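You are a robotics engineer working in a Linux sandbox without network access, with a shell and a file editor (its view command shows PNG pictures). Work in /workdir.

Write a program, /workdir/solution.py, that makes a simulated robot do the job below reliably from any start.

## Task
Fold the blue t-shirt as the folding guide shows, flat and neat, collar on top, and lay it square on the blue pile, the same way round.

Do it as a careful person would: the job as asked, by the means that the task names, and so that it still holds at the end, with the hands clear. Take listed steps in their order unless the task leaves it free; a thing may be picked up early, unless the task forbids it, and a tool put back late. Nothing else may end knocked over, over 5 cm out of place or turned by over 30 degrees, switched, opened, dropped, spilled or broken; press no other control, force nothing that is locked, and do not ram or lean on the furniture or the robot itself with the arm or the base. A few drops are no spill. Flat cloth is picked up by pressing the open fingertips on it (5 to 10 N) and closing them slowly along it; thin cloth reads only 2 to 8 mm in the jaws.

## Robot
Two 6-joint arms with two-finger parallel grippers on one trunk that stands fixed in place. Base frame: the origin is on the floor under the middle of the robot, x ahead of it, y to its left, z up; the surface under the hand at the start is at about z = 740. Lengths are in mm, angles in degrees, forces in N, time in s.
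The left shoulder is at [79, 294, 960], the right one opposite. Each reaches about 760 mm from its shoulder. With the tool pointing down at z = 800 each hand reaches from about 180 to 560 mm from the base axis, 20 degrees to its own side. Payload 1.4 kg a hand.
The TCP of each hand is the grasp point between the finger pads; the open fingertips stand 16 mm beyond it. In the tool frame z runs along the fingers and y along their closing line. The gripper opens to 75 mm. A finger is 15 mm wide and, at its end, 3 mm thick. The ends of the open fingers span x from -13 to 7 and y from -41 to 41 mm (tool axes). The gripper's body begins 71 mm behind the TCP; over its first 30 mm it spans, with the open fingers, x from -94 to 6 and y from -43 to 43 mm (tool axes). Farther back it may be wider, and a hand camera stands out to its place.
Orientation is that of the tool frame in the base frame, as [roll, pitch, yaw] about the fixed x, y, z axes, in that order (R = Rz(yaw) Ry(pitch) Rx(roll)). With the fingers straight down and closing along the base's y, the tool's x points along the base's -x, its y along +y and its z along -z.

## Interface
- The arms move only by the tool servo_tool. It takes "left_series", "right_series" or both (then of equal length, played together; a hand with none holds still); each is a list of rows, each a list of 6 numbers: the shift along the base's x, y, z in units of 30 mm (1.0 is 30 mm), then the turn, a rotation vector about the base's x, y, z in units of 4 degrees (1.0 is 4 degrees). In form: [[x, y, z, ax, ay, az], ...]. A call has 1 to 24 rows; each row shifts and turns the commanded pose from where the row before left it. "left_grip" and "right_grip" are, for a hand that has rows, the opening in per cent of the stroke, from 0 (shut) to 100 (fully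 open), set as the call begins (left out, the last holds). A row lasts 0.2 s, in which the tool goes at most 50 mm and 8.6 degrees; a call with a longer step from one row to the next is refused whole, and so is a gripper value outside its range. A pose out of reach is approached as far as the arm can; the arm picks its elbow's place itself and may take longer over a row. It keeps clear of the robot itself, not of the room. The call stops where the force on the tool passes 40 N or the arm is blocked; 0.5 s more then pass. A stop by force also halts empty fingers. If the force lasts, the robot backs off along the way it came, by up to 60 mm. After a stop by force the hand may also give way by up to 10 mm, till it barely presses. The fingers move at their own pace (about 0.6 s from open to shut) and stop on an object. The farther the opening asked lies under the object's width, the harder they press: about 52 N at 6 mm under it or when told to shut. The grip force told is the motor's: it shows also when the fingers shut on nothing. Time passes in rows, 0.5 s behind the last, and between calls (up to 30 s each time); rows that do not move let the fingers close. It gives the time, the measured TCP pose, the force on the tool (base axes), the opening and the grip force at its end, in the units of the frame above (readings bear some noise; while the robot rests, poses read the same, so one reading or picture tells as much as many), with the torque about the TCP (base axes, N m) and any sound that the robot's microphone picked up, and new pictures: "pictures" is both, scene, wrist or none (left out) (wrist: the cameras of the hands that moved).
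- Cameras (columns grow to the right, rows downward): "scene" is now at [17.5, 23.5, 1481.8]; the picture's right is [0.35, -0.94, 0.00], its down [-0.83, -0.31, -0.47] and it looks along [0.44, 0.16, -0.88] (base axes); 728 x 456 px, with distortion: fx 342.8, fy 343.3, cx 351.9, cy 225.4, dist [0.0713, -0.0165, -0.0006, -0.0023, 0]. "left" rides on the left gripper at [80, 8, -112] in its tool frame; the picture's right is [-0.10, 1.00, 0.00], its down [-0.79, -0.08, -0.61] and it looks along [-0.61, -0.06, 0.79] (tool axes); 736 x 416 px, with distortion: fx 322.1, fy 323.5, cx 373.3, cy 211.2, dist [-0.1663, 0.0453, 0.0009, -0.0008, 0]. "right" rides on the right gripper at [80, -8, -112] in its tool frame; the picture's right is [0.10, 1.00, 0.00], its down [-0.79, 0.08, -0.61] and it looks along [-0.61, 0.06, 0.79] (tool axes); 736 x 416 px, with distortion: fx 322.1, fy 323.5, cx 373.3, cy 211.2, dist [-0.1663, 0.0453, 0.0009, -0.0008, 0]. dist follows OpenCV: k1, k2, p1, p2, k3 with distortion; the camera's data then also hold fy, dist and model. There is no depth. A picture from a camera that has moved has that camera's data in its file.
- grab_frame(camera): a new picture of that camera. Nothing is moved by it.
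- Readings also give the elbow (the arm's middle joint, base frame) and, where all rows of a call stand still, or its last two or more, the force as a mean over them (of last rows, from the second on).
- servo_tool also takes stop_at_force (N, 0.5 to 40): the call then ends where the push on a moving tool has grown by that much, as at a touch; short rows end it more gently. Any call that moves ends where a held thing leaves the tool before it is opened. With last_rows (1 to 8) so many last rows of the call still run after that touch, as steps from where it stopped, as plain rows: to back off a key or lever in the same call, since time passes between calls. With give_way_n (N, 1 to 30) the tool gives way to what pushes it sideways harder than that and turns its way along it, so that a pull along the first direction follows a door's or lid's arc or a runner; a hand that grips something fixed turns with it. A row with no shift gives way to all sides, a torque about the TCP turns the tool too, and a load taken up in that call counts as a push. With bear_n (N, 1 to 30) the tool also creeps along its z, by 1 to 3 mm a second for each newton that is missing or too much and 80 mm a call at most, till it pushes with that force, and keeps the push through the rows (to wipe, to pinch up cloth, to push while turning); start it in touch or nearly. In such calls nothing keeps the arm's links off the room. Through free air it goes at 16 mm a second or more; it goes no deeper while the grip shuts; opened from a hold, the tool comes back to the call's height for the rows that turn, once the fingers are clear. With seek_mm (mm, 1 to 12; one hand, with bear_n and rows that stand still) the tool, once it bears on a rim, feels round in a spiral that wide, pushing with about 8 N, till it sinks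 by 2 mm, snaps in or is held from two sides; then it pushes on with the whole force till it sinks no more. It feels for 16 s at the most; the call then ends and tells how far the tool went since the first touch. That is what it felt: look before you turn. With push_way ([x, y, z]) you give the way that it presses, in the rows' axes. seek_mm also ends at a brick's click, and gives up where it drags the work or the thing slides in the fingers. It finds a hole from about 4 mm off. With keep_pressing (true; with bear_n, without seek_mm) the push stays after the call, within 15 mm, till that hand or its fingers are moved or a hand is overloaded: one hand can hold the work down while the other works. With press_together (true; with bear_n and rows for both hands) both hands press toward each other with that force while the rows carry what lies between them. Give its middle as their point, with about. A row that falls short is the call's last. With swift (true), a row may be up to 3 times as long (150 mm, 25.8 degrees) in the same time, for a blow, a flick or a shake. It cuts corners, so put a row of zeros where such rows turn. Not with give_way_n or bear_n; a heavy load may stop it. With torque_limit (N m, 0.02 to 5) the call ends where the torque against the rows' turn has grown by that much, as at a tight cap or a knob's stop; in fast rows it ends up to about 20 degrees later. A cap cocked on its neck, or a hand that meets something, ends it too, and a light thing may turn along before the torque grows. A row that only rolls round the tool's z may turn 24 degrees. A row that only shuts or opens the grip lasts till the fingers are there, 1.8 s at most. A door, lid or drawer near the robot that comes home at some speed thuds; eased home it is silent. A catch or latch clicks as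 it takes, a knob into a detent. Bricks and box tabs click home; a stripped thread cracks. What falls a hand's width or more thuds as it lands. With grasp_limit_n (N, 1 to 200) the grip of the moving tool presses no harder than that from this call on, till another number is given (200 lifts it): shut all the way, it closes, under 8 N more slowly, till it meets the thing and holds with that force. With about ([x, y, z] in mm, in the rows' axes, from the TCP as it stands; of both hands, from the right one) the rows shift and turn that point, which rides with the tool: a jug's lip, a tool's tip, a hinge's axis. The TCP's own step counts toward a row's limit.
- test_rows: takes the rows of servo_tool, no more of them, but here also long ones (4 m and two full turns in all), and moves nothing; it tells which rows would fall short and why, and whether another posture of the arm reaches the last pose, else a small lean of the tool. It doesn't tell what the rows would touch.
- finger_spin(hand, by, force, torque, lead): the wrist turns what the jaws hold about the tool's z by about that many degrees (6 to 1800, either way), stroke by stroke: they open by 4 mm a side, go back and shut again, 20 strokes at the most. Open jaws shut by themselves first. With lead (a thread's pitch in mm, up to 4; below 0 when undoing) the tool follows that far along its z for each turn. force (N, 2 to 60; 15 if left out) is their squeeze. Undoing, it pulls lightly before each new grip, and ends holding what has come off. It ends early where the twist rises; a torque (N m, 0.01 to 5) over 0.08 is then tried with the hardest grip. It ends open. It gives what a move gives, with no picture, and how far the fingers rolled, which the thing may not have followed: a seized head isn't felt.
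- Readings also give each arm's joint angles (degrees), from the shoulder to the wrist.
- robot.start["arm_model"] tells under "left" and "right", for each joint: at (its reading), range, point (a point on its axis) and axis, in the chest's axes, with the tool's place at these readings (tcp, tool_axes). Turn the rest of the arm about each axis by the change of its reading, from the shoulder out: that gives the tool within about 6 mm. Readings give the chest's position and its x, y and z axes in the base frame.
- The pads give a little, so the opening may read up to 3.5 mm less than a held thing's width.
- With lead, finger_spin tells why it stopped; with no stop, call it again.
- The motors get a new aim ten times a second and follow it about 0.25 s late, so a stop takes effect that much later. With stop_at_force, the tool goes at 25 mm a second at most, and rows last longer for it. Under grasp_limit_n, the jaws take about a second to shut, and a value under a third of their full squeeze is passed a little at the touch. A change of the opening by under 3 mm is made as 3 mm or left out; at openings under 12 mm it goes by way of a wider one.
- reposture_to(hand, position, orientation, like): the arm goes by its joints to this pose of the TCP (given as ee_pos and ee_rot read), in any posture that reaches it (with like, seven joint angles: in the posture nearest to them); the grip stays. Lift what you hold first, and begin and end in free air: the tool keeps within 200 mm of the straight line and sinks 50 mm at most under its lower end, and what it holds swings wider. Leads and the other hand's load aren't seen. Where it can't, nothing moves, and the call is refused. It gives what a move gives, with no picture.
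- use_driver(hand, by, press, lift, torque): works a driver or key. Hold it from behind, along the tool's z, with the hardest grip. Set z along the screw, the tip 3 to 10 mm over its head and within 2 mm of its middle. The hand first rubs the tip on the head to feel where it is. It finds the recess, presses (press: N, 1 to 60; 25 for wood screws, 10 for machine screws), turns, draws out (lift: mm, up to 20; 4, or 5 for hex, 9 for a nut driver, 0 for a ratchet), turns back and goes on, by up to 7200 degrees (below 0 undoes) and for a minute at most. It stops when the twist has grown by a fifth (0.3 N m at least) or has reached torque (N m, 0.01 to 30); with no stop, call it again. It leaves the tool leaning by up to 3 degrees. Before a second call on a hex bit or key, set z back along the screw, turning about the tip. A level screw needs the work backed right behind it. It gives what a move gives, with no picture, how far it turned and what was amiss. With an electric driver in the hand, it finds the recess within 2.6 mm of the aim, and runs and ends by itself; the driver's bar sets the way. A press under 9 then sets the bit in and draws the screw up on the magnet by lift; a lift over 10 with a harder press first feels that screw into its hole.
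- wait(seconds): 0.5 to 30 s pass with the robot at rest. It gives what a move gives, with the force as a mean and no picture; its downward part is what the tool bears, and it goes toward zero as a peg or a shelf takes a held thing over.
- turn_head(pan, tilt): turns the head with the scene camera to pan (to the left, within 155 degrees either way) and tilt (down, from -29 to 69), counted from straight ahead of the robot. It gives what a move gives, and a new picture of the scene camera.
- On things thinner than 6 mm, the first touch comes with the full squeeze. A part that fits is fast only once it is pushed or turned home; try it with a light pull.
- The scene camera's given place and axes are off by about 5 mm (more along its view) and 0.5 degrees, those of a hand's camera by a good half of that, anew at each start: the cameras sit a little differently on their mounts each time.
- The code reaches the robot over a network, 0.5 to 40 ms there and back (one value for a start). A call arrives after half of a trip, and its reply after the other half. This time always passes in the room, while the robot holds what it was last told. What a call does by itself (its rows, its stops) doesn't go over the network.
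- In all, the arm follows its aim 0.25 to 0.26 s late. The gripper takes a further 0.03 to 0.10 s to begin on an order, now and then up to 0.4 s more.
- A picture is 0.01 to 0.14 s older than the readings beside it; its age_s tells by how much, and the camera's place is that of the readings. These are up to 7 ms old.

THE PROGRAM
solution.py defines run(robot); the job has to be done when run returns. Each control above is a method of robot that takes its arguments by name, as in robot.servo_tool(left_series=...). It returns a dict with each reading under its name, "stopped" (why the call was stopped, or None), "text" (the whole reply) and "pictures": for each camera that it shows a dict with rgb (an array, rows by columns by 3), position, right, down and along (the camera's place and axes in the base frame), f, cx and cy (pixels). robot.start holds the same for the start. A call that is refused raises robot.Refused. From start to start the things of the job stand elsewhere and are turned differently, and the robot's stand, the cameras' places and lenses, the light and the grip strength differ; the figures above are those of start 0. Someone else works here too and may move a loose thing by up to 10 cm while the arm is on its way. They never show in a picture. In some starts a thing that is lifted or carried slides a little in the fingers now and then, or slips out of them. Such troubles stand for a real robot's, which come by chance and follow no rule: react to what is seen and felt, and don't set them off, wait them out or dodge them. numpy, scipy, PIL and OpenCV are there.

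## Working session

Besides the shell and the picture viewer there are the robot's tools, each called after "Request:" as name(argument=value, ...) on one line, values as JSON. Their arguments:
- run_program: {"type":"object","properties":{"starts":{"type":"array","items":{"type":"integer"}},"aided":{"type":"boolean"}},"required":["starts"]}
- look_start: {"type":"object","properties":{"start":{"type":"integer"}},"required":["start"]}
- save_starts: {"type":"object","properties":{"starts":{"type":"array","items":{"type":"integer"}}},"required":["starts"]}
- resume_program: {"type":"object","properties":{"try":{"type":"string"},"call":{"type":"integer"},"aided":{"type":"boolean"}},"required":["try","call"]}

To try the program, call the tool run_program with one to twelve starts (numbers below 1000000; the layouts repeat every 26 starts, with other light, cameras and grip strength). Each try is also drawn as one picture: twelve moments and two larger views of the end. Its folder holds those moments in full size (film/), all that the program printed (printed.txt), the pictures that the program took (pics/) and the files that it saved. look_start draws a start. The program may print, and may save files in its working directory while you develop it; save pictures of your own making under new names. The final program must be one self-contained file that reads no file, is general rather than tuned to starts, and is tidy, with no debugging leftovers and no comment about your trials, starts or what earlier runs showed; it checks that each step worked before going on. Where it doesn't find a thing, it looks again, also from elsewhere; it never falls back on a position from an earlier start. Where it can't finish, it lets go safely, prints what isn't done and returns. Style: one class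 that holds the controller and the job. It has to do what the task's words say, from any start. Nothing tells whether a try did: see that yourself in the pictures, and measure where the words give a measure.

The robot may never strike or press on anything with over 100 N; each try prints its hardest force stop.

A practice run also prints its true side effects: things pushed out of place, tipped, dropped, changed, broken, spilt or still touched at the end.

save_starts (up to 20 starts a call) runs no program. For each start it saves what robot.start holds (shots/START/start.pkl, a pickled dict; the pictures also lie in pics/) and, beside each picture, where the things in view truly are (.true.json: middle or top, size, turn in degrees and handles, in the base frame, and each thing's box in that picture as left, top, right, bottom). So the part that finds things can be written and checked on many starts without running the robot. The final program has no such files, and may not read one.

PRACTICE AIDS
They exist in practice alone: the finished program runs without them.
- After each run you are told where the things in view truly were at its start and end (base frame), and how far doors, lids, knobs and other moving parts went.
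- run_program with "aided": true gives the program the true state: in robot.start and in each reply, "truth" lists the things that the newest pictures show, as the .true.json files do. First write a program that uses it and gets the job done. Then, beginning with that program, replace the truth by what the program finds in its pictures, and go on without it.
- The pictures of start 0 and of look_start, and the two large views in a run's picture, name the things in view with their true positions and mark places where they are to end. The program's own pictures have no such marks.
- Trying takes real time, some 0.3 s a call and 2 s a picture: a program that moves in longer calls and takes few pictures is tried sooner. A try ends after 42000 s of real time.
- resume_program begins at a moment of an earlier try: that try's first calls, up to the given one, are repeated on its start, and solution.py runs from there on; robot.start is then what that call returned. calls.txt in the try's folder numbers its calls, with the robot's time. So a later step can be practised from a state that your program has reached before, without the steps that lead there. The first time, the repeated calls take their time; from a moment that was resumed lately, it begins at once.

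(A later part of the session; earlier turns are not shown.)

```bash
cd /workdir/runs; ls 123_start1050 123_start1050/film; for d in 123_*; do echo "$d: $(cat $d/printed.txt | head -3)"; done; python3 - <<'E'
import glob, numpy as np, cv2
from PIL import Image
T=[]
for d in sorted(glob.glob('/workdir/runs/123_*')):
    f=sorted(glob.glob(d+'/pics/*_scene.png'))[-1]
    im=np.array(Image.open(f).convert('RGB'))
    b=((im[...,2].astype(float)-im[...,0])/(im.astype(float).sum(-1)+15)>0.11).astype(np.uint8)
    b=cv2.morphologyEx(b,cv2.MORPH_OPEN,np.ones((5,5)))
    n,l,s,c=cv2.connectedComponentsWithStats(b); k=1+s[1:,4].argmax(); x,y=c[k].astype(int)
    p=cv2.copyMakeBorder(im,100,100,100,100,0)[y:y+200,x:x+200]
    p=cv2.resize(p,(400,400),interpolation=cv2.INTER_CUBIC); cv2.putText(p,d[-4:],(4,20),0,0.7,(255,0,0),2); T.append(p)
Image.fromarray(np.vstack([np.hstack(T[i:i+4]) for i in range(0,12,4)])).save('/tmp/final.png')
E
```

```text
123_start1050:
calls.txt
film
film.png
pics
printed.txt
solution.py

123_start1050/film:
00_0s.png
01_27s.png
02_47s.png
03_72s.png
04_92s.png
05_124s.png
06_142s.png
07_177s.png
08_200s.png
09_226s.png
10_245s.png
11_260s.png
123_start1027: 
123_start1039: 
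123_start1040: 
123_start1041: 
123_start1042: 
123_start1043: 
123_start1044: 
123_start1046: 
123_start1047: 
123_start1048: 
123_start1049: 
123_start1050: 
```

View /tmp/final.png

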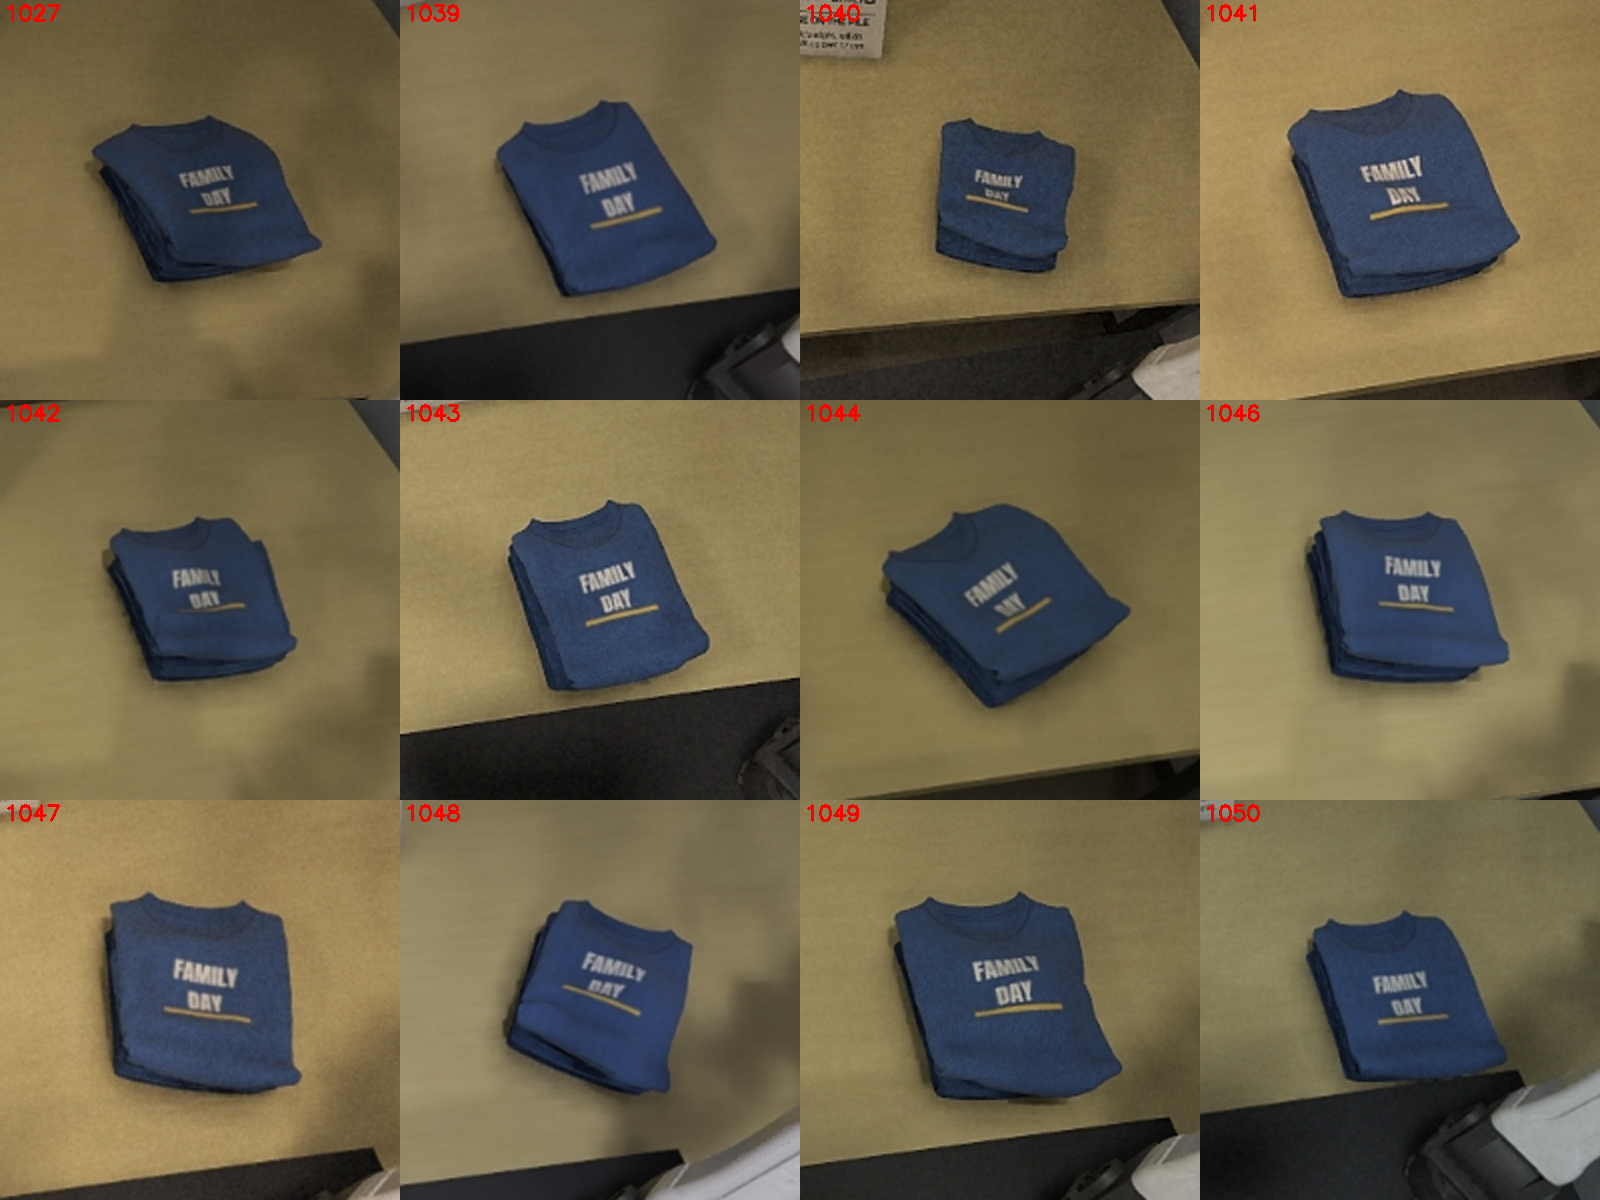

